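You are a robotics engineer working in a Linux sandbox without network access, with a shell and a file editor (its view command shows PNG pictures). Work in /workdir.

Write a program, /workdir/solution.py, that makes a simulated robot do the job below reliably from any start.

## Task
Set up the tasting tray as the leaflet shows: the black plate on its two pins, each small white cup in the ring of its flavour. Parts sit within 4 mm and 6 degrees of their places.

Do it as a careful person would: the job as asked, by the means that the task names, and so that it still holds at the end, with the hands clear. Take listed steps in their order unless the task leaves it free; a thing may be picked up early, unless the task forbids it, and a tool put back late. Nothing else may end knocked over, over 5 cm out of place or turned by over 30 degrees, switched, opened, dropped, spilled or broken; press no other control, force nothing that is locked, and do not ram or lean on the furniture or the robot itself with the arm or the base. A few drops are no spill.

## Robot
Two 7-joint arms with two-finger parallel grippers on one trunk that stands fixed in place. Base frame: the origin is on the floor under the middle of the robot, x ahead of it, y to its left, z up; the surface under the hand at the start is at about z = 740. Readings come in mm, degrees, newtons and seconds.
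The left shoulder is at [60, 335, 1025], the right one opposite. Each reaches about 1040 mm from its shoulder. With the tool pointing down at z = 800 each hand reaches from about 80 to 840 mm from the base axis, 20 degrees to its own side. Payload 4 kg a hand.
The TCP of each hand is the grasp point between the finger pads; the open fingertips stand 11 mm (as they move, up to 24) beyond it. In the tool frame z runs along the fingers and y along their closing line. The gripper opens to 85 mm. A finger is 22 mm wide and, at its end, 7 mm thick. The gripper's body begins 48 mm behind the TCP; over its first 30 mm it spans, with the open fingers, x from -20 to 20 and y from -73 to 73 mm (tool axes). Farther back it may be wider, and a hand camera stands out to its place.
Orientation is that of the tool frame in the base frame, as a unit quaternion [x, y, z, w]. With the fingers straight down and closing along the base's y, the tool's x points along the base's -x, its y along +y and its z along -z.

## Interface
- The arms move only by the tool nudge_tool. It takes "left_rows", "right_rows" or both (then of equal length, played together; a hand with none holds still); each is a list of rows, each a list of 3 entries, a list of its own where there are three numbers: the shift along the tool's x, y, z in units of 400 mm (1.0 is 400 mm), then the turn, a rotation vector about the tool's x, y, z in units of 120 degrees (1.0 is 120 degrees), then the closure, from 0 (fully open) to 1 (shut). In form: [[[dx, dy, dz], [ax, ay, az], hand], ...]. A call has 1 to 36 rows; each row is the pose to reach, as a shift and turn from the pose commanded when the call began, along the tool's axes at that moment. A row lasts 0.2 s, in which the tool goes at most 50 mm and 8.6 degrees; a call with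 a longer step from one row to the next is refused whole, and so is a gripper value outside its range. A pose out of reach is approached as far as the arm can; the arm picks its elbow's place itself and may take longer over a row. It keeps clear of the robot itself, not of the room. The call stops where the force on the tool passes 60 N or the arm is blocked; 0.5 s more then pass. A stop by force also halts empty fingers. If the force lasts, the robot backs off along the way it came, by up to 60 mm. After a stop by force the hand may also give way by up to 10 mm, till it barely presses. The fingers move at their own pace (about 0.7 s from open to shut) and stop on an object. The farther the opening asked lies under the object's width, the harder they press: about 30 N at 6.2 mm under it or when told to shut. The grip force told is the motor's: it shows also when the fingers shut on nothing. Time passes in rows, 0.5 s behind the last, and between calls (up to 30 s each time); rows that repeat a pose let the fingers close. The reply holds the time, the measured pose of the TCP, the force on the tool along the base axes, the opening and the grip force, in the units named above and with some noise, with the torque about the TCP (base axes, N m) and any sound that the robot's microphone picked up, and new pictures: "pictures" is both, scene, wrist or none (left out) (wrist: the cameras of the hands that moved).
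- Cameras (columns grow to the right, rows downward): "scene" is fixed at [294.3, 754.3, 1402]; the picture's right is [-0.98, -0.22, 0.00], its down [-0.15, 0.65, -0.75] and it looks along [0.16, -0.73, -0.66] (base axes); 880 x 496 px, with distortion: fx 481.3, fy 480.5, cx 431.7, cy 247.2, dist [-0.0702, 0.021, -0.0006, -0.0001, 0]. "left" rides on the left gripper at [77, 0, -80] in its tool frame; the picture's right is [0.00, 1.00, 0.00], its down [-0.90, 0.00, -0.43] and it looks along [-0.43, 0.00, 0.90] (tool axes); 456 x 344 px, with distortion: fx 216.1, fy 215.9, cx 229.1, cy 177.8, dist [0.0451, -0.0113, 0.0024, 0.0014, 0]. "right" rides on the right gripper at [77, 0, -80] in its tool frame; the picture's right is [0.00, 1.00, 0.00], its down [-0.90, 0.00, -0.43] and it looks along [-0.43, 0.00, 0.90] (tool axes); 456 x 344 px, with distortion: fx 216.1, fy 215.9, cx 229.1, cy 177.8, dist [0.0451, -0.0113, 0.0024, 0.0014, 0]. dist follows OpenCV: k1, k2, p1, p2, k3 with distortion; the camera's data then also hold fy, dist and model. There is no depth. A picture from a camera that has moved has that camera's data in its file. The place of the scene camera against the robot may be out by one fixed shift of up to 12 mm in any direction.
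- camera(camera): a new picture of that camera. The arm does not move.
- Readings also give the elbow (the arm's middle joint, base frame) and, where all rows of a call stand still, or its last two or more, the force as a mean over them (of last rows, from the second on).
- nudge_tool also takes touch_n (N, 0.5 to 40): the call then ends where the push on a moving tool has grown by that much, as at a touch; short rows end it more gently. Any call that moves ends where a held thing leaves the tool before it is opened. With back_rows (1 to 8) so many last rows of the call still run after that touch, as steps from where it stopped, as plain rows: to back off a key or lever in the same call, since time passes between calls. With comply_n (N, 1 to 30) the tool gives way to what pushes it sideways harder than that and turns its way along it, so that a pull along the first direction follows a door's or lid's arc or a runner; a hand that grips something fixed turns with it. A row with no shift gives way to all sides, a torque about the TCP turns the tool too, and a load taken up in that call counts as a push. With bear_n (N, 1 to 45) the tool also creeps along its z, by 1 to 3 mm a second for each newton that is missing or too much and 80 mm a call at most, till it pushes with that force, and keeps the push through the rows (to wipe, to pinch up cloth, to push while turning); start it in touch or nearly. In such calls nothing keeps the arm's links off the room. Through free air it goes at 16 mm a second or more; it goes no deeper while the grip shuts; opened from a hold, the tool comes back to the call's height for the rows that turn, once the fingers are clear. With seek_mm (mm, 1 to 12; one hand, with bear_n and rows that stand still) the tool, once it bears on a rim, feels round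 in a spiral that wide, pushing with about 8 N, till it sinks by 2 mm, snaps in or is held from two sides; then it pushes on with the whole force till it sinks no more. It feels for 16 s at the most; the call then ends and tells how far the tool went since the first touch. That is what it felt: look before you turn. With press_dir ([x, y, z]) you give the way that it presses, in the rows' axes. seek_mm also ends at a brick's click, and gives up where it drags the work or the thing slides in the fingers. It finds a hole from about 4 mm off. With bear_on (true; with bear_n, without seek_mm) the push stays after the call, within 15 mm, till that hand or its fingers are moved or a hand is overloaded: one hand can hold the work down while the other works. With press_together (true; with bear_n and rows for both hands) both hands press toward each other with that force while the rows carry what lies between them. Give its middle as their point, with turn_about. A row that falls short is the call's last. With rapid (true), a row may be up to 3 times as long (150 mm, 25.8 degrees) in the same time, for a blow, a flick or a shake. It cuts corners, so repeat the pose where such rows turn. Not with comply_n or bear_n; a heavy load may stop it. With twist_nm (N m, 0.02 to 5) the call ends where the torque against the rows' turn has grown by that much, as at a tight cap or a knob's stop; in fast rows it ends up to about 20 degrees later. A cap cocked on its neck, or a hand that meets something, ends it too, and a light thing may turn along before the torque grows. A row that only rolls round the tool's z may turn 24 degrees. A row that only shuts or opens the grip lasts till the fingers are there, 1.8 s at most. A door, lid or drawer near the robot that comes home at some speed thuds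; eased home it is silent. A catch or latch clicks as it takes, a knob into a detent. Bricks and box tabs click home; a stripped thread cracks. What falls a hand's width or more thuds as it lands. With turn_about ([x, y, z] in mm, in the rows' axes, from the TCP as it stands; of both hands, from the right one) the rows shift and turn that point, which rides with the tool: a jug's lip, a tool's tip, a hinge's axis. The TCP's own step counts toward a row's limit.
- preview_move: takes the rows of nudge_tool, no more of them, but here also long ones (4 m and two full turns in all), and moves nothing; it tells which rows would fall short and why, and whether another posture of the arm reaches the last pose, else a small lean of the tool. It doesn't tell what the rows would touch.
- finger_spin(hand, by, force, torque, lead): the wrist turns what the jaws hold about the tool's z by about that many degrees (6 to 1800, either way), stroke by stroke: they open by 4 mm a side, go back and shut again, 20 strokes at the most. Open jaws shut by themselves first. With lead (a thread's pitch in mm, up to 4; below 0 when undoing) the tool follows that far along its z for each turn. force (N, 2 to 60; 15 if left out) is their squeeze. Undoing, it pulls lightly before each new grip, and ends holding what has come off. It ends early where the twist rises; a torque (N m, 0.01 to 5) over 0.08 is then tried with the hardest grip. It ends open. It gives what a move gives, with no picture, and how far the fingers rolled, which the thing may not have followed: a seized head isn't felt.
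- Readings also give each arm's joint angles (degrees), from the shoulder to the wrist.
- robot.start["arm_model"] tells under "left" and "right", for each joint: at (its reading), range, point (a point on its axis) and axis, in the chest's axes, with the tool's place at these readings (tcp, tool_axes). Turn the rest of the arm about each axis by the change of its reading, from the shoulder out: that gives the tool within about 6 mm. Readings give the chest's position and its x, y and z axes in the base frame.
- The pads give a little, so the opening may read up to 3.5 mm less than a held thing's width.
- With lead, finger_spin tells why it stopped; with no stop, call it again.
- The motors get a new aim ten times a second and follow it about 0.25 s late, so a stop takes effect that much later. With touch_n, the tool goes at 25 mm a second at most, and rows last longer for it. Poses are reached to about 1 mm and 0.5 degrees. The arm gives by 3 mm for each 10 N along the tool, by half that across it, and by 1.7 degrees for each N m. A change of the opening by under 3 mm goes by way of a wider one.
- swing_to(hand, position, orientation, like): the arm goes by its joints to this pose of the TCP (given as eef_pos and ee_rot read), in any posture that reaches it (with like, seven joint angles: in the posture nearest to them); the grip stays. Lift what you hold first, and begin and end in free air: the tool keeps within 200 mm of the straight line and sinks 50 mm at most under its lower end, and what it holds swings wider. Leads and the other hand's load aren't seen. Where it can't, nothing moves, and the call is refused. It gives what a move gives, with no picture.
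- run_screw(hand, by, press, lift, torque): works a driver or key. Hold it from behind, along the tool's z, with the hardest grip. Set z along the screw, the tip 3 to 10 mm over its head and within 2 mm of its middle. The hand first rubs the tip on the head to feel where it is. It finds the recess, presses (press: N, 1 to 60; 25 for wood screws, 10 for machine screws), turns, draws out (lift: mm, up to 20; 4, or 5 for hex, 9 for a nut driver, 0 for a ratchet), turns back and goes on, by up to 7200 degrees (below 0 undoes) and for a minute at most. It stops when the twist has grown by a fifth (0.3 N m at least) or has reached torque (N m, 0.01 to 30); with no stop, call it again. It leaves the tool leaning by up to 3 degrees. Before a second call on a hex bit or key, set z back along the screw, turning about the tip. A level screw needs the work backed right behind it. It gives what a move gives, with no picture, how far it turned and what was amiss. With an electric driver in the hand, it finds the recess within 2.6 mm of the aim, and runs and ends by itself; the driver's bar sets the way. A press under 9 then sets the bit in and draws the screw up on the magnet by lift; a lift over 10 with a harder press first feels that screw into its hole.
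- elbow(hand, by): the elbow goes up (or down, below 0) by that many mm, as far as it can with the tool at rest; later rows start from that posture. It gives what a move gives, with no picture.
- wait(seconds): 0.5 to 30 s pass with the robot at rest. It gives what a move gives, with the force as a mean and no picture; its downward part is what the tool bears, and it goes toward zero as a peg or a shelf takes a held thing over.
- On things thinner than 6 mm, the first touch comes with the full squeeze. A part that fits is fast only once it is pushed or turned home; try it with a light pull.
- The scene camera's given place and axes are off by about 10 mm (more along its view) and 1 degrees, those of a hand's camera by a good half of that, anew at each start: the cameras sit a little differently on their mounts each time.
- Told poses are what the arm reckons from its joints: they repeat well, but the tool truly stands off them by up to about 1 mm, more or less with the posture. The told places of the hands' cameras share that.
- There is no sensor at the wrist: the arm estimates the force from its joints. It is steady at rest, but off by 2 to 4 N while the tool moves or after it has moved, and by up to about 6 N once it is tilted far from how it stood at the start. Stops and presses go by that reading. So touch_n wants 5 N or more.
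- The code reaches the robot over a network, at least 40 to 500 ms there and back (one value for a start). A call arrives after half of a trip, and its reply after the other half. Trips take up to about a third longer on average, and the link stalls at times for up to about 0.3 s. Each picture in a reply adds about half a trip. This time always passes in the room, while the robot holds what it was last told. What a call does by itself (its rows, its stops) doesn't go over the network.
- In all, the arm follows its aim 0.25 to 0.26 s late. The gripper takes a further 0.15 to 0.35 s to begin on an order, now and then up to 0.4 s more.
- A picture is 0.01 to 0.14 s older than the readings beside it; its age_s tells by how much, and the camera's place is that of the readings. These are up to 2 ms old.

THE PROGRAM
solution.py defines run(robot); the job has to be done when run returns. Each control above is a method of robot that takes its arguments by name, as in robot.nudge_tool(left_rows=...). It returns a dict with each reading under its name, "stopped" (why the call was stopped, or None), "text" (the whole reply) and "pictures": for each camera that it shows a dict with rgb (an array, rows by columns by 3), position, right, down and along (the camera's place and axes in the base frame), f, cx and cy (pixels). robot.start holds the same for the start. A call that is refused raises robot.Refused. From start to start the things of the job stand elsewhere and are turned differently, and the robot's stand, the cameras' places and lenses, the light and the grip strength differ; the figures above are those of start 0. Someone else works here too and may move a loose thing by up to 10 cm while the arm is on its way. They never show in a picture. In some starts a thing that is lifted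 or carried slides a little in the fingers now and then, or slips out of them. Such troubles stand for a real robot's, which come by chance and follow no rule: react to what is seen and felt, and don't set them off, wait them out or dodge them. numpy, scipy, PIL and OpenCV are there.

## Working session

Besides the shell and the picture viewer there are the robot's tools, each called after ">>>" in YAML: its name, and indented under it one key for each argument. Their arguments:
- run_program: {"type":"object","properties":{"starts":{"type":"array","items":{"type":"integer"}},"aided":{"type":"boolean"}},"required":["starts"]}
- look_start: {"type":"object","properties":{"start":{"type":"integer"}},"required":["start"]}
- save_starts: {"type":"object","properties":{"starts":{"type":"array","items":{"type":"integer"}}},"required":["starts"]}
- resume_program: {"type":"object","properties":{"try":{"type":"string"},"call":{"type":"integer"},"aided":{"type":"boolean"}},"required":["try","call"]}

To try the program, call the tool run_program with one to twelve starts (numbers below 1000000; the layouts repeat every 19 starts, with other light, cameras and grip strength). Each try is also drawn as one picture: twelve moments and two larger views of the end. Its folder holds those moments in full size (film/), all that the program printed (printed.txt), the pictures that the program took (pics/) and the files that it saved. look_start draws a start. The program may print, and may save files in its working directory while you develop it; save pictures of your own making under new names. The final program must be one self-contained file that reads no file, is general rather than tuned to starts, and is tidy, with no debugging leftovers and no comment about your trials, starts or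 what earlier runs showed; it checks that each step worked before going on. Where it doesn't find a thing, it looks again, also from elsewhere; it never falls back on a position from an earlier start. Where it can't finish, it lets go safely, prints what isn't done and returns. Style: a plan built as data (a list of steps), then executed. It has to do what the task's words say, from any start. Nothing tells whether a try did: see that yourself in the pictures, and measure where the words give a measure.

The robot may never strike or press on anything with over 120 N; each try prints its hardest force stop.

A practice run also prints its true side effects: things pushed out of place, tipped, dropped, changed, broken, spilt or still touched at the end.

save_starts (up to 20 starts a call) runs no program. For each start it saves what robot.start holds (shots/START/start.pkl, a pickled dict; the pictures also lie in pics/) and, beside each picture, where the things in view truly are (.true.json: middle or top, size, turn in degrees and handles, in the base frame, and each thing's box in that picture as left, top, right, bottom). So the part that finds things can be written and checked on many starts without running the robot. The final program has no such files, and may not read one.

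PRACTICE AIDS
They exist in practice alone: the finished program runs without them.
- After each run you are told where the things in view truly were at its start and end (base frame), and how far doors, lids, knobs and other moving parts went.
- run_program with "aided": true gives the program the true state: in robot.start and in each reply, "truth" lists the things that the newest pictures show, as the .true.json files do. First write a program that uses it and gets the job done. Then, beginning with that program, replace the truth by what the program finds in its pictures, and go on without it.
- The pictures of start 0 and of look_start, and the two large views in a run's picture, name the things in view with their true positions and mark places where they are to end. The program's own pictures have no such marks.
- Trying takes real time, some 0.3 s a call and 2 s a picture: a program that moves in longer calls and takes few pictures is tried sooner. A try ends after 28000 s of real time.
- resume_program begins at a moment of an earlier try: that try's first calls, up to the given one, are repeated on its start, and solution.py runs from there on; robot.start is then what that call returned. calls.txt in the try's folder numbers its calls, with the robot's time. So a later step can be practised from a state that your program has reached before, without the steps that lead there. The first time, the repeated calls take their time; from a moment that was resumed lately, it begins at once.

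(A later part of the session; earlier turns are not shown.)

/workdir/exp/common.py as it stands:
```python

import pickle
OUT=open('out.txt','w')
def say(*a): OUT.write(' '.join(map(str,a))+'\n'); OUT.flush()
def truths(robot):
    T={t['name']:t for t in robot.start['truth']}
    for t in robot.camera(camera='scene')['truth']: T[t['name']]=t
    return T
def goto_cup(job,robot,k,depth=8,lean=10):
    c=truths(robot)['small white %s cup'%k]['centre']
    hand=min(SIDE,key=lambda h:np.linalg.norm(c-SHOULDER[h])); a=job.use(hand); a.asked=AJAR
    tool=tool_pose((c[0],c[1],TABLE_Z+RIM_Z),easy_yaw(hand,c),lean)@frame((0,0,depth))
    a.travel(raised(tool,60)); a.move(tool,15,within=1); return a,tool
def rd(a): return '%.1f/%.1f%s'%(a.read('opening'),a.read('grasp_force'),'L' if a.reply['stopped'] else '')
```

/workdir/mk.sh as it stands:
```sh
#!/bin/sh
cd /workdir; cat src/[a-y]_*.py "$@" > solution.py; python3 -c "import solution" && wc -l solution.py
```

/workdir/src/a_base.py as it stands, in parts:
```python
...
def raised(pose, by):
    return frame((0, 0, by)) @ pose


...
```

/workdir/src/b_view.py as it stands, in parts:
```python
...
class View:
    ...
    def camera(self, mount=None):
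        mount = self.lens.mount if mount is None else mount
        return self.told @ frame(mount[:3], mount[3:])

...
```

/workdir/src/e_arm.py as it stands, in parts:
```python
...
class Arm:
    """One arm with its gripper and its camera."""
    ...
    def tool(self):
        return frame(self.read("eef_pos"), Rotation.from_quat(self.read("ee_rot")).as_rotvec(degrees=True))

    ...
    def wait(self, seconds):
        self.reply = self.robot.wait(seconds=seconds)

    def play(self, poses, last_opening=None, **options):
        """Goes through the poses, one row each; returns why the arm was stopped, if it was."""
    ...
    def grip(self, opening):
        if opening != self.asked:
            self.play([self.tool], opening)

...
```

```bash
cd /workdir; cat > exp/e12.py <<'E'
def run(robot):
    a=Arm(robot,'right'); a.asked=76; tool=raised(a.tool,-4)
    def s(tag): say(tag,'%.2f'%a.reply['time'],rd(a),np.round(a.tool[:3,3]-tool[:3,3],1),str(a.reply['stopped'])[:110])
    a.play([raised(tool,1),raised(tool,-2)],51.5,touch_n=0.5); s('dip')
    a.grip(76); s('open')
    a.play([tool,raised(tool,4),raised(tool,4)]); s('up')
    a.play([raised(tool,1),raised(tool,-2)],51.5,touch_n=0.5); s('dip')
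    r=robot.camera(camera='right'); say(list(r),r['text'][:200])
    r=robot.preview_move(right_rows=[[[0,0,0],[0,0,0],0.4]]); say(list(r),r['text'][:200])
    ims=[robot.camera(camera='right')['pictures']['right']['rgb'] for i in range(8)]
    pickle.dump(ims,open('ims.pkl','wb'))
    a.wait(0.5); s('wait')
    a.wait(0.5); s('wait')
E
./mk.sh exp/common.py exp/e12.py
```

```text
1176 solution.py
```

>>> resume_program:
  try: "047_start198"
  call: 61
  aided: true

```text
start 198: the program ran to its end; ended at 151 s after 16 calls; force stops 0; side effects: none; picture: runs/048_start198/film.png
truly, at the start (base frame, mm): wooden tasting board middle [581.0, 225.0, 767.0], turned 108.0 degrees; black ring plate middle [569.0, 506.0, 761.0], turned 129.0 degrees; small white chocolate cup middle [448.0, 40.0, 779.0], turned 135.0 degrees; small white strawberry cup middle [395.0, 261.0, 780.0], turned -124.0 degrees; small white green tea cup middle [595.0, -16.0, 781.0], turned 107.0 degrees; small white mango cup middle [425.0, -80.0, 782.0], turned 69.0 degrees; leaflet middle [855.0, 235.0, 873.0], turned -93.0 degrees
truly, at the end (base frame, mm): wooden tasting board middle [581.0, 225.0, 767.0], turned 108.0 degrees; black ring plate middle [581.0, 225.0, 801.0], turned 108.0 degrees; small white chocolate cup middle [448.0, 40.0, 779.0], turned 135.0 degrees; small white strawberry cup middle [395.0, 261.0, 780.0], turned -124.0 degrees; small white green tea cup middle [595.0, -16.0, 781.0], turned 107.0 degrees; small white mango cup middle [425.0, -80.0, 782.0], turned 69.0 degrees; black draw lever middle [554.0, -710.0, 812.0], turned -90.0 degrees; steel draw valve middle [490.0, -710.0, 770.0], turned -90.0 degrees; cream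 draw lever middle [554.0, -770.0, 812.0], turned -90.0 degrees; steel draw valve middle [490.0, -770.0, 770.0], turned -90.0 degrees; green drying board middle [490.0, -770.0, 750.0], turned -90.0 degrees; brown draw lever middle [554.0, -830.0, 812.0], turned -90.0 degrees; leaflet middle [855.0, 235.0, 873.0], turned -93.0 degrees
```

```bash
cd /workdir; cat $(ls -d runs/* | tail -1)/out.txt | cut -c1-400
```

```text
dip 143.20 70.4/2.8L [ 0.  -0.2  4.1] stopped in row 2 (right hand): the force on the tool changed by as much as was asked; the commanded pose now l
open 144.50 76.0/0.0 [ 0.  -0.1  4.1] None
up 145.80 76.0/0.0 [ 0.  -0.1  4.1] None
dip 146.80 51.2/0.6L [ 0.1 -0.2  3.5] stopped in row 2 (right hand): the force on the tool changed by as much as was asked; the commanded pose now l
['stopped', 'text', 'taken', 'truth', 'pictures'] taken
['stopped', 'text', 'every row is in reach', 'truth', 'pictures'] every row is in reach
wait 149.90 51.2/0.1 [ 0.1 -0.2  3.5] None
wait 151.00 51.2/0.0 [ 0.1 -0.2  3.5] None
```

```bash
cd /workdir && ls && wc -l src/*.py && cat mk.sh sm.sh ed.py && cat src/a_base.py src/b_view.py
```

```text
cstat.py
dev.py
ed.py
exp
geo.py
hard.pkl
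lib0.py
lib1.py
mk.sh
mont.py
o.png
out.txt
pics
rimw.py
runs
shots
sm.sh
solution.py
src
src_v1
start0
t.py
t2.py
t3.py
t4.py
t5.py
tbl.py
  148 src/a_base.py
  217 src/b_view.py
  142 src/c_find.py
  187 src/d_choose.py
  114 src/e_arm.py
  341 src/f_job.py
   73 src/z_debug.py
 1222 total
#!/bin/sh
cd /workdir; cat src/[a-y]_*.py "$@" > solution.py; python3 -c "import solution" && wc -l solution.py
#!/bin/sh
for d in /workdir/runs/$1_start*; do echo "== $d"; grep "PRINT\|DROP\|stage\|Error\|END" $d/out.txt | sed 's/PRINT //; s/put the //; s/ in its ring//; s/; the commanded.*//; s/\[array.*//; s/the \(left\|right\) arm was stopped: //' | grep -v "on purpose" | sed "s, t1[0-9.]*,,g; s,  *, ,g" | cut -c1-130 | uniq -c; done
def sub(f,a,b):
    f='/workdir/src/'+f; s=open(f).read(); assert s.count(a)==1,(f,a,s.count(a)); open(f,'w').write(s.replace(a,b))
"""Sets up the tasting tray: the plate on its two pins, then each cup in the ring of its flavour.

Lengths are in mm and angles in degrees. A pose is a 4 x 4 matrix in the base frame; the frame of a
part has its origin in the middle of its foot.
"""
import copy
import itertools
from collections import Counter, namedtuple

import cv2
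import numpy as np
from scipy import ndimage
from scipy.spatial import cKDTree
from scipy.spatial.transform import Rotation

TABLE_Z = 740.0

BOARD_HALF, BOARD_TOP = 100.0, 17.0
PIN_X, PIN_SEAT, PIN_TOP = 83.0, 40.0, 54.0
SEAT_R, THICK_R = 11.0, 6.0

PLATE_HALF, PLATE_TOP, RING_R, HOLE_R = 97.0, 6.0, 33.0, 25.0
KNOB_R, KNOB_TOP = 12.0, 42.0
RINGS = {"chocolate": (-50, 50), "strawberry": (50, 50), "green tea": (-50, -50), "mango": (50, -50)}

FOOT_R, RIM_R, RIM_Z, SWIRL_TOP = 19.3, 27.3, 54.5, 83.0
CUP_WIDTH, LYING_TILT, LYING_Z = 55.7, 81.0, 29.0
# How a cup may come to rest: its tilt, and the height of its swirl's middle above the table.
CUP_RESTS = [(0, RIM_Z + 3), (0, RIM_Z + 3 + BOARD_TOP), (0, RIM_Z + 3 + PIN_SEAT + PLATE_TOP),
             (40, 55), (40, 90), (LYING_TILT, LYING_Z), (LYING_TILT, LYING_Z + PIN_SEAT + PLATE_TOP)]

SHOULDER = {"left": np.array([60.0, 335, 1025]), "right": np.array([60.0, -335, 1025])}
SIDE = {"left": 1, "right": -1}
REST = {"left": (450, 660, 1080), "right": (480, -480, 1080)}
UPPER_ARM, FOREARM, WRIST_BACK, REACH = 421.0, 314.0, 309.5, (275.0, 712.0)
CAMERA_AT = np.array([77.0, 0, -80])
FULL_OPEN, AJAR, NARROW, NEARLY_SHUT = 85.3, 76.0, 62.0, 12.0


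class Trouble(Exception):
    """A step did not go as planned."""


# ---------------------------------------------------------------- geometry

def turn(vector):
    return cv2.Rodrigues(np.radians(np.asarray(vector, float)))[0]


def turn_of(matrix):
    return Rotation.from_matrix(matrix[:3, :3]).as_rotvec(degrees=True)


def frame(place=(0, 0, 0), rotation=(0, 0, 0)):
    pose = np.eye(4)
    pose[:3, :3], pose[:3, 3] = turn(rotation), place
    return pose


def flat(xy, yaw=0.0, z=TABLE_Z):
    return frame((xy[0], xy[1], z), (0, 0, yaw))


def nudged(pose, change):
    """The pose shifted by change[:3] and turned about its own origin by change[3:]."""
    new = frame(pose[:3, 3] + change[:3], change[3:6])
    new[:3, :3] = new[:3, :3] @ pose[:3, :3]
    return new


def raised(pose, by):
    return frame((0, 0, by)) @ pose


def carry(pose, points):
    return np.asarray(points, float) @ pose[:3, :3].T + pose[:3, 3]


def wrap(angle):
    return (angle + 180) % 360 - 180


def bearing(vector):
    return np.degrees(np.arctan2(vector[1], vector[0]))


def yaw_of(pose):
    return bearing(pose[:2, 1]) - 90


def tilt_of(pose):
    return np.degrees(np.arccos(np.clip(pose[2, 2], -1, 1)))


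def apart(a, b):
    """The distance of two poses as seen from above."""
    return np.linalg.norm(a[:2, 3] - b[:2, 3])


def miss(a, b):
    """How far two poses differ: in mm or in degrees, whichever is more."""
    return max(np.linalg.norm(a[:3, 3] - b[:3, 3]), np.linalg.norm(turn_of(np.linalg.inv(a) @ b)))


def circle(radius, z, count, centre=(0, 0)):
    angles = np.linspace(0, 2 * np.pi, count, endpoint=False)
    return np.c_[centre[0] + radius * np.cos(angles), centre[1] + radius * np.sin(angles), np.full(count, z)]


def tool_pose(place, yaw, lean):
    """Fingers down, closing on a level line; a positive lean swings their tips to the camera's side."""
    return flat(place, yaw, place[2]) @ frame(rotation=(0, 180 + lean, 0))


def easy_yaw(hand, place):
    """The yaw in the middle of the wrist's range: the camera is on the far side of the hand."""
    return bearing(np.asarray(place)[:2] - SHOULDER[hand][:2]) + 180


def posture(hand, tool):
    """The distance from shoulder to wrist, the wrist's bend and its twist, with the elbow up."""
    to_wrist = carry(tool, (0, 0, -WRIST_BACK)) - SHOULDER[hand]
    stretch = np.linalg.norm(to_wrist)
    dip = np.arccos(np.clip((stretch ** 2 + FOREARM ** 2 - UPPER_ARM ** 2) / (2 * stretch * FOREARM), -1, 1))
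    pitch = np.arcsin(to_wrist[2] / stretch) - dip
    forearm = np.r_[np.cos(pitch) * to_wrist[:2] / np.linalg.norm(to_wrist[:2]), np.sin(pitch)] @ tool[:3, :3]
    return stretch, np.degrees(np.arccos(forearm[2])), bearing(forearm)


def strain(hand, tool):
    """How awkward the pose is for that arm; infinite if the arm cannot take it."""
    stretch, bend, twist = posture(hand, tool)
    if REACH[0] < stretch < REACH[1] and 15 < bend < 112 and abs(twist) < 165:
        return ((stretch - 500) / 220) ** 4 + ((bend - 58) / 48) ** 4 + (twist / 130) ** 2
    return np.inf


def within_reach(hand, tool):
    """The pose, drawn toward the shoulder if it would overstretch the arm."""
    to_wrist = carry(tool, (0, 0, -WRIST_BACK)) - SHOULDER[hand]
    return frame(min(0, REACH[1] / np.linalg.norm(to_wrist) - 1) * to_wrist * (1, 1, 0)) @ tool


def finger_length(opening):
    """How far the fingertips stand beyond the TCP."""
    return np.sqrt(57.15 ** 2 - (opening / 2 - 5.4) ** 2) - 32.5


# ---------------------------------------------------------------- pictures

# Ranges of hue and saturation, in logarithmic colour ratios after the white balance.
COLOURS = {"strawberry": (-10, 35, 0.2, 9), "chocolate": (-47, -10, 0.15, 9), "wood": (-70, -47, 0.15, 0.55),
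           "mango": (-88, -62, 0.5, 9), "green tea": (-130, -90, 0.2, 9), "table": (105, 195, 0.07, 9),
           "pale": (-160, 200, 0, 0.2)}
# Mixes of red, green and blue in which a thing is brighter than what lies around it.
CONTRAST = {"strawberry": (1.5, -0.8, 0), "chocolate": (2.5, -0.7, -1.3), "mango": (1.2, 0, -0.6),
            "green tea": (0, 1.6, -0.8), "wood": (1.2, 0, -1.2)}
TABLE_TINT = np.exp([-0.13, 0.0, 0.04])
PLAN_FROM, PLAN_SIZE, PLAN_CELL = np.array([150, -700]), (300, 540), 3.0


class Lens:
    """What is learnt about a hand camera: its colour cast and how it truly sits on its mount."""

    def __init__(self):
        self.white = None
        self.mount = np.zeros(6)
        self.calibrated = False


class View:
    """One picture of a hand camera. The first one of each camera has to show mostly table."""

    def __init__(self, shot, lens, tool, opening):
        self.lens = lens
        self.told = frame(shot["position"])
        self.told[:3, :3] = Rotation.from_matrix(np.c_[shot["right"], shot["down"], shot["along"]]).as_matrix()
        self.focal = np.array([shot["f"], shot.get("fy", shot["f"])])
        self.centre = np.array([shot["cx"], shot["cy"]])
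        self.distortion = np.array(shot.get("dist", [0] * 5), float)
        rgb = np.asarray(shot["rgb"], np.float32)
        if lens.white is None:
            lens.white = np.median(rgb[20:220, 80:380].reshape(-1, 3), axis=0) / TABLE_TINT
        self.rgb = cv2.GaussianBlur(rgb / lens.white.astype(np.float32), (0, 0), 0.6)
        self.free = self.beside_fingers(tool, opening)
        red, green, blue = np.log(cv2.GaussianBlur(self.rgb, (0, 0), 0.7) + 0.04).transpose(2, 0, 1)
        self.hue = (np.degrees(np.arctan2(blue - green, red - green)) + 160) % 360 - 160
        self.saturation = np.hypot(blue - green, red - green)

    def beside_fingers(self, tool, opening):
        free = np.ones(self.rgb.shape[:2], np.uint8)
        inner, tip = opening / 2, finger_length(opening)
        pad = itertools.product((-13, 14), (inner + 0.5, inner + 13), (tip + 3, tip - 40))
        link = [(x, y, z) for x in (-16, 19) for y, z in
                ((inner + 2, tip - 38), (inner + 19, tip - 22), (inner + 40, tip - 50), (inner, -65), (75, -65))]
        for part, side in itertools.product((list(pad), link), (1, -1)):
            self.paint(free, carry(tool, np.array(part) * (1, side, 1)), 0, bent=False)
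        return free > 0

    def camera(self, mount=None):
        mount = self.lens.mount if mount is None else mount
        return self.told @ frame(mount[:3], mount[3:])

    def project(self, points, mount=None, bent=True):
        camera = self.camera(mount)
        local = (points - camera[:3, 3]) @ camera[:3, :3]
        x, y = np.moveaxis(local[..., :2] / np.maximum(local[..., 2:], 1), -1, 0)
        k1, k2, p1, p2, k3 = self.distortion * bent
        r2 = np.minimum(x * x + y * y, 2.5)
        scale = 1 + r2 * (k1 + r2 * (k2 + r2 * k3)) + np.clip(2 * (p1 * y + p2 * x), -0.1, 0.1)
        return np.stack([x * scale + p2 * r2, y * scale + p1 * r2], axis=-1) * self.focal + self.centre

    def at_height(self, pixel, z):
        """The point at that height which the pixel shows."""
        plain = ((np.asarray(pixel) - self.centre) / self.focal).reshape(1, 1, 2)
        camera = self.camera()
        ray = camera[:3, :3] @ np.r_[cv2.undistortPoints(plain, np.eye(3), self.distortion).ravel(), 1]
        return camera[:3, 3] + ray * (z - camera[2, 3]) / min(ray[2], -0.05)

    def paint(self, image, points, value, bent=True):
        corners = np.round(np.clip(self.project(points, bent=bent), -3000, 3000)).astype(np.int32)
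        cv2.fillConvexPoly(image, cv2.convexHull(corners), value)

    def behind(self, solids, holes=()):
        """The same view, less what these convex things hide."""
        hidden = np.zeros(self.free.shape, np.uint8)
        for points, value in [(solid, 1) for solid in solids] + [(hole, 0) for hole in holes]:
            self.paint(hidden, points, value)
        view = copy.copy(self)
        view.free = self.free & (hidden == 0)
        return view

    def shrunk(self, factor):
        """A smaller copy, for fitting outlines."""
        view = copy.copy(self)
        view.rgb, free = (cv2.resize(np.float32(image), None, fx=factor, fy=factor, interpolation=cv2.INTER_AREA)
                          for image in (self.rgb, self.free))
        view.free, view.focal, view.centre = free > 0.5, self.focal * factor, (self.centre + 0.5) * factor - 0.5
        return view

    def coloured(self, name):
        low, high, pale, deep = COLOURS[name]
        return self.free & (low <= self.hue) & (self.hue < high) & (pale <= self.saturation) & (self.saturation < deep)

    def contrast(self, name):
        if name == "white":
            return self.rgb.min(axis=2)
        if name == "filling":
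            return -0.5 * np.log(self.rgb.min(axis=2) + 0.1)
        if name == "cup":
            return np.minimum(self.rgb @ np.float32((2, 0, -1.65)), 0.3)
        return self.rgb @ np.float32(CONTRAST[name])

    def from_above(self, image, z):
        """The image laid out on the plan of the table, as if all in it were at that height."""
        xy = PLAN_FROM + PLAN_CELL * np.moveaxis(np.indices(PLAN_SIZE), 0, -1)
        return sample(image, self.project(np.dstack([xy, np.full(PLAN_SIZE, z)])))


def sample(image, pixels):
    return cv2.remap(image.astype(np.float32), pixels.astype(np.float32), None, cv2.INTER_LINEAR)


# ---------------------------------------------------------------- fitting parts to pictures

# A convex piece of a part, whose outline shows as a step in that contrast, or as a bright line.
Piece = namedtuple("Piece", "points contrast line", defaults=[False])
Fit = namedtuple("Fit", "pose support length")


def slab(half, top):
    """A square slab with round corners and a small bevel."""
    middles = itertools.product((10 - half, half - 10), repeat=2)
    return np.vstack([circle(radius, z, 16, middle) for middle in middles for radius, z in ((10, 0), (9, top))])


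BOARD = [Piece(slab(BOARD_HALF, BOARD_TOP), "wood")]
PLATE = [Piece(circle(RING_R, PLATE_TOP, 72, middle), flavour) for flavour, middle in RINGS.items()]
WALL = np.vstack([circle(FOOT_R, 0, 36), circle(RIM_R - 0.5, RIM_Z, 36)])
SWIRL = np.vstack([circle(23, RIM_Z, 24), circle(17.5, RIM_Z + 9, 16), [(0, 0, SWIRL_TOP)]])
CUP_TOP = [Piece(circle(RIM_R, RIM_Z, 60), "white", True), Piece(circle(RIM_R - 1.8, RIM_Z, 60), "filling")]
CUP_SIDE = [Piece(np.vstack([WALL, SWIRL]), "cup")]

# How far a fit may take a part from its first guess: shifts along, then turns about x, y and z.
ON_LEVEL = (30, 30, 0.01, 0.01, 0.01, 15)
ANY_WAY = (30, 30, 20, 10, 10, 15)
SHIFTED = (30, 30, 0.3, 0.01, 0.01, 0.01)
SLID = (30, 30, 20, 0.01, 0.01, 0.01)
SWUNG = (30, 30, 20, 10, 10, 0.01)


def outline(view, pose, piece):
    """Points about 3 pixels apart on the piece's outline, their pixels and the outward normals."""
    pixels = np.clip(view.project(carry(pose, piece.points)), -600, 1100)
    hull = cv2.convexHull(pixels.astype(np.float32), returnPoints=False).ravel()
    hull = np.r_[hull, hull[0]]
    along = np.r_[0, np.cumsum(np.linalg.norm(np.diff(pixels[hull], axis=0), axis=1))]
    marks = np.arange(0, along[-1] + 1e-6, 3.0)
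    points, ahead = (np.column_stack([np.interp(marks + more, along, axis) for axis in piece.points[hull].T])
                     for more in (0, 0.3))
    pixels = view.project(carry(pose, points))
    normals = (view.project(carry(pose, ahead)) - pixels) @ [[0, -1], [1, 0]]
    return points, pixels, normals / (np.linalg.norm(normals, axis=1, keepdims=True) + 1e-9)


def edges_near(view, pose, piece, span):
    """Finds the piece's outline in the picture, up to span pixels from where the pose puts it."""
    points, pixels, normals = outline(view, pose, piece)
    offsets = np.arange(-span - 3, span + 3.1, 0.5)
    across = pixels[:, None] + offsets[:, None] * normals[:, None]
    seen = sample(view.free, across)[:, np.abs(offsets) <= 3].min(axis=1) > 0.99
    profile = sample(view.contrast(piece.contrast), across)
    if piece.line:
        strength = np.minimum(profile - np.roll(profile, 5, axis=1), profile - np.roll(profile, -5, axis=1))
        peak = -ndimage.gaussian_filter1d(profile, 2, axis=1, order=2)
    else:
        strength = np.roll(profile, 3, axis=1) - np.roll(profile, -3, axis=1)
        peak = -ndimage.gaussian_filter1d(profile, 1.5, axis=1, order=1)
    usable = ndimage.minimum_filter1d(sample(view.free, across), 7, axis=1) > 0.99
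    best = 6 + np.argmax((peak * usable * (1 - 0.4 * (offsets / span) ** 2))[:, 6:-6], axis=1)
    rows = np.arange(len(best))
    before, top, after = (peak[rows, best + step] for step in (-1, 0, 1))
    shift = offsets[best] + 0.5 * np.clip((after - before) / np.maximum(2 * (2 * top - before - after), 1e-9), -1, 1)
    weight = np.clip(strength[rows, best] / (0.04 if piece.line else 0.08) - 0.3, 0, 1)
    return points[seen], (pixels + shift[:, None] * normals)[seen], normals[seen], weight[seen]


def fit(views, pieces, guess, leeway, spans=(9, 6, 4, 2.5, 2), with_mount=False):
    """Fits the pose of a part to its outlines; support is the share of them that the pictures bear out.

    With with_mount, the camera's true place on its mount is fitted too and kept if the fit is good.
    """
    lens = views[0].lens
    spread = np.r_[leeway, 0.3, [6.0] * 3 + [0.8] * 3][:13 if with_mount else 7]
    state = np.r_[np.zeros(7), lens.mount][:len(spread)]

    def misses(state, found):
        pose, mount = nudged(guess, state), state[7:] if with_mount else None
        return np.concatenate([((view.project(carry(pose, points), mount) - pixels) * normals).sum(axis=1)
                               + state[6] * (not piece.line) for view, piece, (points, pixels, normals, _) in found])

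    before = lens.mount
    for span in spans:
        found = [(view, piece, edges_near(view, nudged(guess, state), piece, span)) for view in views for piece in pieces]
        weight = np.concatenate([edges[3] for _, _, edges in found])
        if weight.sum() < 8:
            lens.mount = before
            return Fit(guess, 0.0, 0)
        off = misses(state, found)
        slope = np.column_stack([(misses(state + step, found) - off) / 0.01 for step in 0.01 * np.eye(len(state))])
        change = np.zeros(len(state))
        for scale in span * np.array([0.6, 0.4, 0.25, 0.2]):
            trust = weight / (1 + ((off + slope @ change) / scale) ** 2) ** 2
            change = -np.linalg.solve(slope.T @ (slope * trust[:, None]) + np.diag(spread ** -2.0),
                                      slope.T @ (trust * off) + state / spread ** 2)
        state = state + change
        lens.mount = state[7:] if with_mount else before
    agree = weight * (np.abs(misses(state, found)) < 1.2)
    if with_mount and agree.mean() < 0.8:
        lens.mount = before
    elif with_mount:
        lens.calibrated = True
    return Fit(nudged(guess, state), agree.mean(), 3 * agree.sum())
```

```bash
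cd /workdir && cat src/c_find.py src/d_choose.py
```

```text
# ---------------------------------------------------------------- finding parts

def best_of(fits, support, length):
    good = [one for one in fits if one.support > support and one.length > length]
    return max(good, key=lambda one: one.support, default=None)


def find_board(view):
    """The board, up to a quarter turn."""
    plan = view.from_above(1.0 * view.coloured("wood") - view.coloured("table"), TABLE_Z + BOARD_TOP)
    xy = PLAN_CELL * (np.moveaxis(np.indices((111, 111)), 0, -1) - 55)
    guesses = []
    for yaw in range(0, 90, 5):
        out = np.abs(xy @ flat((0, 0), yaw)[:2, :2]).max(axis=2) - BOARD_HALF
        match = cv2.filter2D(plan, -1, np.float32((out < 0) + 1.0 * (np.abs(out + 8) < 8) - (np.abs(out - 8) < 8)),
                             borderType=cv2.BORDER_CONSTANT)
        cell = np.unravel_index(match.argmax(), match.shape)
        guesses.append((match.max(), yaw, PLAN_FROM + PLAN_CELL * np.array(cell)))
    _, yaw, place = max(guesses, key=lambda guess: guess[0])
    return best_of([fit([view], BOARD, flat(place, yaw), ON_LEVEL)], 0.7, 200)


def facing_thick_pin(views, board):
    """The board's pose with x toward its thick pin. The seats are grey; a pin's side mirrors the wood."""
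    seats, pins = np.zeros(4), np.zeros(4)
    poses = [board @ frame(rotation=(0, 0, 90 * quarter)) for quarter in range(4)]
    seat = circle(SEAT_R - 2.5, PIN_SEAT, 24, (PIN_X, 0))
    pin = np.vstack([circle(THICK_R - 1.5, PIN_SEAT + z, 24, (PIN_X, 0)) for z in (0, 2, 4)])
    for view in views:
        if any(sample(view.free, view.project(carry(pose, seat))[None]).min() < 1 for pose in poses):
            continue
        for quarter, pose in enumerate(poses):
            on_seat, on_pin = (np.log(sample(view.rgb, view.project(carry(pose, spot))[None])[0] + 0.04)
                               for spot in (seat, pin))
            seats[quarter] += np.mean(np.abs(on_seat[:, 0] - on_seat[:, 2]))
            red, _, blue = on_pin.mean(axis=0) - np.median(on_seat, axis=0)
            pins[quarter] += 3 * (red - blue) - blue
    if not seats.any():
        raise Trouble("the pins of the board are not in view")
    first = int(np.argmin(seats[:2] + seats[2:]))
    return poses[first if pins[first] > pins[first + 2] else first + 2]


def find_plate(view):
    radius = PLAN_CELL * np.hypot(*(np.indices((33, 33)) - 16))
    ring, around = np.abs(radius - (RING_R + HOLE_R) / 2) < 6, np.abs(radius - RING_R - 10) < 4
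    kernel = np.float32(ring / ring.sum() - around / around.sum())
    fits = []
    for z in TABLE_Z + np.array([0, 0.5, 1]) * PIN_SEAT:
        rings = {flavour: cv2.filter2D(view.from_above(view.coloured(flavour), z + PLATE_TOP), -1, kernel)
                 for flavour in RINGS}
        guesses = []
        for yaw in range(0, 360, 5):
            steps = {name: np.round(flat((0, 0), yaw)[:2, :2] @ xy / PLAN_CELL).astype(int) for name, xy in RINGS.items()}
            match = sum(np.roll(rings[flavour], -step, axis=(0, 1)) for flavour, step in steps.items())
            guesses.append((match.max(), yaw, np.unravel_index(match.argmax(), match.shape)))
        score, yaw, cell = max(guesses)
        if score > 0.7:
            fits.append(fit([view], PLATE, flat(PLAN_FROM + PLAN_CELL * np.array(cell), yaw, z), ANY_WAY))
    return best_of(fits, 0.6, 200)


def likeness(view, flavour, cup):
    """From 0 to 1: how well the colours in the picture agree with a cup of that flavour in that pose."""
    around, wall, swirl = 1, 2, 3
    labels = np.zeros(view.free.shape, np.uint8)
    layers = [(WALL, wall), (SWIRL, swirl)]
    if carry(np.linalg.inv(cup), view.camera()[:3, 3])[2] < RIM_Z:
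        layers.reverse()
    for points, label in [(1.5 * SWIRL - (0, 0, 0.5 * RIM_Z), around)] + layers:
        view.paint(labels, carry(cup, points), label)
    white = view.coloured("pale") & ~view.coloured("table") & (view.rgb[..., 0] > 0.55)
    counts, tinted, white = (np.bincount(labels[where], minlength=4) for where in (view.free, view.coloured(flavour), white))
    return (tinted[swirl] / (counts[swirl] + tinted[around] / 2 + tinted[wall] + 20)
            * (1 - (counts[wall] - white[wall]) / (counts[wall] + 2 * counts[swirl] + 1)))


def tipped(swirl, heading, tilt):
    """The pose of a cup that has tipped toward that heading, with the middle of its swirl at that place."""
    return flat(swirl, heading, swirl[2]) @ frame(rotation=(0, tilt, 0)) @ frame((0, 0, -RIM_Z - 3 - tilt / 13))


def fit_cup(view, flavour, guess, leeway, squeeze=1.0):
    """Fits the cup's top if the camera looks into it, else its silhouette. A grip squeezes it along its y."""
    to_camera = carry(np.linalg.inv(guess), view.camera()[:3, 3]) - (0, 0, RIM_Z)
    distance = np.linalg.norm(to_camera)
    if to_camera[2] > 0.5 * distance or tilt_of(guess) < 60:
        pieces, clear = CUP_TOP, view.behind([carry(guess, SWIRL[SWIRL[:, 2] > RIM_Z])])
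    else:
        pieces, clear = CUP_SIDE, view
    pieces = [piece._replace(points=(piece.points - (0, 0, RIM_Z)) * (1, squeeze, 1)) for piece in pieces]
    rim = fit([clear.shrunk(min(1.0, distance / 200))], pieces, guess @ frame((0, 0, RIM_Z)), leeway, (8, 6, 4, 3, 2))
    cup = rim.pose @ frame((0, 0, -RIM_Z))
    return Fit(cup, rim.support * likeness(view, flavour, cup), rim.length)


def at_rest(cup, plate):
    """A cup that does not touch the table has to be on the tray."""
    if abs(lowest(cup, WALL) - TABLE_Z) < 4:
        return True
    return plate is not None and np.abs(carry(np.linalg.inv(plate) @ cup, (0, 0, RIM_Z / 2))[:2]).max() < BOARD_HALF + 10


def find_cup(view, flavour, plate):
    """The cup of that flavour, standing, leaning or lying, on the table or on the tray."""
    tinted = cv2.morphologyEx(view.coloured(flavour).astype(np.uint8), cv2.MORPH_OPEN, np.ones((7, 7), np.uint8))
    _, _, blobs, middles = cv2.connectedComponentsWithStats(tinted)
    fits = []
    for middle in middles[1 + np.argsort(-blobs[1:, cv2.CC_STAT_AREA])[:4]]:
        sight = view.camera()[:3, 3] - view.at_height(middle, TABLE_Z)
        for tilt, z in CUP_RESTS if sight[2] > 0.62 * np.linalg.norm(sight) else ():
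            guesses = [tipped(view.at_height(middle, TABLE_Z + z), heading, tilt) for heading in range(0, 360, 20 if tilt else 360)]
            alike = [likeness(view, flavour, guess) for guess in guesses]
            if max(alike) > 0.3:
                fits.append(fit_cup(view, flavour, guesses[np.argmax(alike)], ON_LEVEL))
    standing = [one for one in fits if tilt_of(one.pose) < 5]
    lying = [one._replace(support=0.8 * one.support) for one in fits if tilt_of(one.pose) > LYING_TILT - 5]
    askew = [fit_cup(view, flavour, one.pose, ANY_WAY) for one in sorted(fits, key=lambda one: one.support)[-2:]]
    fits = standing + lying + [one._replace(support=0.68 * one.support) for one in askew]
    return best_of([one for one in fits if at_rest(one.pose, plate)], 0.27, 60)


def follow(view, name, pose):
    """The part that was last seen in that pose, if it is still there."""
    if name == "plate":
        return best_of([fit([view], PLATE, pose, ON_LEVEL)], 0.6, 120)
    return best_of([fit_cup(view, name, pose, SHIFTED)], 0.2, 50)


def find_held(view, name, expected, tool, opening):
    """The part between the fingers; it may have slid down or swung about their closing line."""
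    guesses = [raised(tool @ frame(rotation=(0, swing, 0)) @ np.linalg.inv(tool) @ expected, -slide)
               for swing in (0, -15, 15, -30, 30) for slide in range(0, 30, 5)]
    if name == "plate":
        fits = (fit([view], PLATE, guess, ANY_WAY, spans=(14, 9, 6, 4, 2.5, 2)) for guess in guesses)
        return next((one for one in fits if one.support > 0.75 and one.length > 300), None)
    view, squeeze = copy.copy(view), min(1.0, (opening - 0.7) / CUP_WIDTH)
    view.free = np.ones_like(view.free)
    alike = [likeness(view, name, guess) for guess in guesses]
    slid = fit_cup(view, name, guesses[np.argmax(alike[:6])], SLID, squeeze)
    swung = fit_cup(view, name, guesses[np.argmax(alike)], SWUNG, squeeze)
    return best_of([slid, swung._replace(support=0.75 * swung.support)], 0.2, 50)
# ---------------------------------------------------------------- choosing grasps and viewpoints

def box(*ranges):
    """Points about a centimetre apart that fill a box."""
    return np.array(list(itertools.product(*(np.linspace(low, high, 2 + int(high - low) // 12) for low, high in ranges))))


def hand_points(opening):
    inner = opening / 2
    finger = np.vstack([box((-11, 11), (inner, inner + 10), (-8, 20)), box((-18, 18), (inner, inner + 20), (-30, -8)),
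                        box((-20, 20), (inner, inner + 36), (-48, -30))])
    return np.vstack([finger, finger * (1, -1, 1), box((-20, 20), (-74, 74), (-78, -48)),
                      box((-55, 65), (-45, 45), (-170, -85)), box((65, 105), (-22, 22), (-115, -75))])


HANDS = {opening: hand_points(opening) for opening in (AJAR, NARROW, NEARLY_SHUT)}
HAND = HANDS[AJAR]
FINGERTIPS = np.array(list(itertools.product((-11, 11), (-35, 35), [23])))
BODIES = {
    "board": np.vstack([box((-BOARD_HALF, BOARD_HALF), (-BOARD_HALF, BOARD_HALF), (8, BOARD_TOP))]
                       + [circle(SEAT_R, z, 8, post) for post in circle(PIN_X, 0, 4) for z in (25, 35, PIN_SEAT)]
                       + [circle(THICK_R, PIN_TOP, 8, pin) for pin in circle(PIN_X, 0, 2)]),
    "plate": np.vstack([box((-PLATE_HALF, PLATE_HALF), (-PLATE_HALF, PLATE_HALF), (0, PLATE_TOP))]
                       + [circle(KNOB_R, z, 12) for z in np.linspace(15, KNOB_TOP, 4)]),
    **dict.fromkeys(RINGS, np.vstack([circle(np.interp(z, (0, RIM_Z, SWIRL_TOP), (FOOT_R, RIM_R + 1, 2)), z, 24)
                                      for z in np.linspace(0, SWIRL_TOP, 10)]))}

TRAVEL_Z = TABLE_Z + BOARD_TOP + SWIRL_TOP + 19
GRASP_DEPTH, HOVER = 8.0, 60.0
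LEANS, TIPPED_LEANS = (0, -10, 10, 20, 30), (0, 20, 30, 40, 50, 60, 80, 100, 120)

# A way to hold a part: its pose (a cup's y is along the closing line), the tool's, and the opening to come in with.
Grasp = namedtuple("Grasp", "cost part tool opening")
# One trip of a hand with a part, which ends at the part's place or at a free spot on the way.
Trip = namedtuple("Trip", "cost hold take give final")
# A level stroke of the shut fingers, from one pose of the tool to another.
Push = namedtuple("Push", "cost hand start end")


def lowest(tool, points=HAND):
    return carry(tool, points)[:, 2].min()


def ring_of(plate, flavour):
    """The pose of the cup that sits in its ring."""
    return plate @ frame((*RINGS[flavour], BOARD_TOP - PIN_SEAT))


def sits_in(cup, ring):
    """An upright cup that stands on the board this near a ring is in its hole, which leaves it under 2 mm of play."""
    return apart(cup, ring) < 8 and abs(cup[2, 3] - ring[2, 3]) < 4 and tilt_of(cup) < 6


def floor_around(known, name, pose):
    """The height of what lies under the fingertips when they hold the part in that pose."""
    if name == "plate":
        return pose[2, 3] + PLATE_TOP
    over_plate = np.abs(carry(np.linalg.inv(known["plate"]) @ pose, (0, 0, RIM_Z))[:2]).max() < PLATE_HALF
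    return known["plate"][2, 3] + PLATE_TOP if over_plate else TABLE_Z


def clear_of(floor, tool):
    return raised(tool, max(0.0, floor + 2 - lowest(tool, FINGERTIPS)))


def obstacles(known, name):
    return np.vstack([carry(pose, BODIES[other]) for other, pose in known.items() if other != name] + [(0, 0, 2000)])


def grasps(known, name, pose, leans, hands=tuple(SIDE)):
    """The best grasp of the part in that pose for each hand and lean, and for the plate each yaw."""
    floor = floor_around(known, name, pose)
    others = obstacles(known, name)
    others = cKDTree(others[others[:, 2] > floor + 1])
    best = {}
    grips = [(AJAR, GRASP_DEPTH, 0)] + ([(NARROW, GRASP_DEPTH, 3), (NARROW, -8, 8)] if tilt_of(pose) > 30 else [])
    for lean, yaw, (opening, depth, risk) in itertools.product(leans, range(0, 360, 15), grips):
        turned = pose @ frame(rotation=(0, 0, yaw))
        deep = turned @ tool_pose((0, 0, RIM_Z if name in RINGS else KNOB_TOP), 0, lean) @ frame((0, 0, depth))
        tool, tilt = clear_of(floor, deep), 180 - tilt_of(deep)
        if tilt > 55 or tool[2, 3] - deep[2, 3] > min(12, depth + 11) or lowest(tool, HAND[HAND[:, 2] < -20]) < floor + 12:
            continue
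        strains = {hand: strain(hand, tool) + strain(hand, raised(tool, 100)) for hand in hands}
        if min(strains.values()) == np.inf:
            continue
        room = min(40, others.query(carry(tool, HANDS[opening]), distance_upper_bound=40)[0].min())
        cost = risk + (tilt / 15) ** 2 + (lean < 0) + (25 / (room - 5)) ** 2 if room > 7 else np.inf
        if name == "plate":
            cost += 2 * abs(np.cos(np.radians(yaw)))
        for hand in hands:
            hold = (hand, lean) if name in RINGS else (hand, lean, yaw)
            if cost + strains[hand] < (best[hold].cost if hold in best else np.inf):
                best[hold] = Grasp(cost + strains[hand], turned if name in RINGS else pose, tool, opening)
    return best


def best_trip(takes, gives, final):
    trips = [Trip(takes[hold].cost + gives[hold].cost, hold, takes[hold], gives[hold], final)
             for hold in takes if hold in gives]
    return min(trips, key=lambda trip: trip.cost, default=None)


def free_spots(views, room, near):
    """Places where the pictures show that much bare table all round, the nearest first."""
    bare = np.any([view.from_above(view.coloured("table"), TABLE_Z) > 0.5 for view in views], axis=0)
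    bare = ndimage.median_filter(bare, 5)
    cells = np.argwhere(PLAN_CELL * ndimage.distance_transform_edt(bare)[::18, ::18] > room)
    return sorted(PLAN_FROM + 18 * PLAN_CELL * cells, key=lambda spot: np.linalg.norm(spot - near))


def trip_by_way(known, name, takes, gives, spots):
    """A trip to a free spot from which the part is easier to bring to its place."""
    leans, hands = {hold[1] for hold in takes}, {hold[0] for hold in takes}
    trips = []
    for spot, yaw in itertools.product(spots, [0] if name in RINGS else range(0, 360, 90)):
        trip = best_trip(takes, grasps(known, name, flat(spot, yaw), leans, hands), False)
        if trip:
            onward = best_trip(grasps(known, name, flat(spot, yaw), LEANS), gives, True)
            trips.append((trip.cost + (onward.cost if onward else 50) + apart(trip.take.part, trip.give.part) / 200, trip))
    if not trips and tilt_of(known[name]) > 45:
        for spot, heading in itertools.product(spots[:8], range(0, 360, 45)):
            lying = grasps(known, name, tipped((*spot, TABLE_Z + LYING_Z), heading, LYING_TILT), TIPPED_LEANS)
            trip = best_trip(takes, lying, False)
            if trip:
                trips.append((trip.cost + min([50] + [grasp.cost for hold, grasp in lying.items() if hold[1] <= 50]), trip))
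    if not trips:
        raise Trouble("no hand can take it where it is")
    return min(trips, key=lambda pair: pair[0])[1]


def best_push(known, name):
    """A short push on its foot or wall that brings a tipped cup out from among other things."""
    pose, shut = known[name], HANDS[NEARLY_SHUT]
    body, floor = carry(pose, BODIES[name]), floor_around(known, name, pose)
    others = obstacles(known, name)
    cup, others = cKDTree(body), cKDTree(others[others[:, 2] > floor + 1])
    pushes = []
    stances = [(0, 0), (0, -20), (180, 0), (180, 20)]
    for heading, height, (facing, lean) in itertools.product(range(0, 360, 15), (0, 15, 30), stances):
        way = flat((0, 0), heading)[:3, 0]
        start = clear_of(floor + 3, tool_pose((*carry(pose, (0, 0, height))[:2], floor), heading + facing, lean))
        while cup.query(carry(start, shut))[0].min() < 9:
            start = frame(-4 * way) @ start
        stroke = [frame(length * way) @ start for length in (0, 25, 50, 70)]
        if way @ pose[:3, 2] < -0.4 or min(others.query(carry(tool, shut))[0].min() for tool in stroke) < 6:
            continue
        room = others.query(body + 50 * way)[0]
        gain = room.min() + room.mean() / 4 + height / 6 - abs(lean) / 10
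        if room.min() > 8:
            pushes += [Push(strain(hand, raised(start, HOVER)) + strain(hand, raised(stroke[-1], 100)) - gain,
                            hand, start, stroke[-1]) for hand in SIDE]
    return min((push for push in pushes if push.cost < np.inf), key=lambda push: push.cost, default=None)


def out_from_under(known, name):
    """The shift that draws a cup on the table out from under the plate's edge."""
    if floor_around(known, name, known[name]) > TABLE_Z:
        return np.eye(4)
    body = carry(np.linalg.inv(known["plate"]) @ known[name], BODIES[name])[:, :2]
    away = body.mean(axis=0) / np.abs(body.mean(axis=0)).max()
    return frame(max(0, PLATE_HALF + 10 - np.abs(body).max(axis=1).min()) * known["plate"][:3, :2] @ away)


def carrying_height(known, name, trip):
    """The height that the part's foot has to keep on the trip, to pass over all that stands near its way."""
    way = np.linspace(trip.take.part[:2, 3], trip.give.part[:2, 3], 40)
    others = obstacles(known, name)
    near = cKDTree(way).query(others[:, :2])[0] < (70 if name in RINGS else 170)
    return 10 + max([TABLE_Z + SWIRL_TOP, *others[near, 2]])


def short_of(tool, name):
    """The tool drawn back so far that its camera sees past the held part what was under it."""
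    lean = np.degrees(np.arcsin(tool[2, 0]))
    return frame(-(1.5 * lean + 25 * (name == "plate")) * np.r_[tool[:2, 0], 0]) @ tool


def vantage(hand, target, twist=0):
    """A tool pose from which the hand's camera sees the target, from as straight above as the arm allows."""
    for slant, distance in itertools.product((0, 10, -10, 20, -20, 30, 40), (235, 270, 305, 340)):
        tool = (flat(target, easy_yaw(hand, target), target[2]) @ frame(rotation=(0, slant, 0)) @ frame((0, 0, distance))
                @ tool_pose((0, 0, 0), twist, 12) @ frame(-CAMERA_AT))
        if strain(hand, tool) < np.inf and lowest(tool) > TRAVEL_Z:
            return tool
    raise Trouble(f"the {hand} camera cannot get near enough")
```

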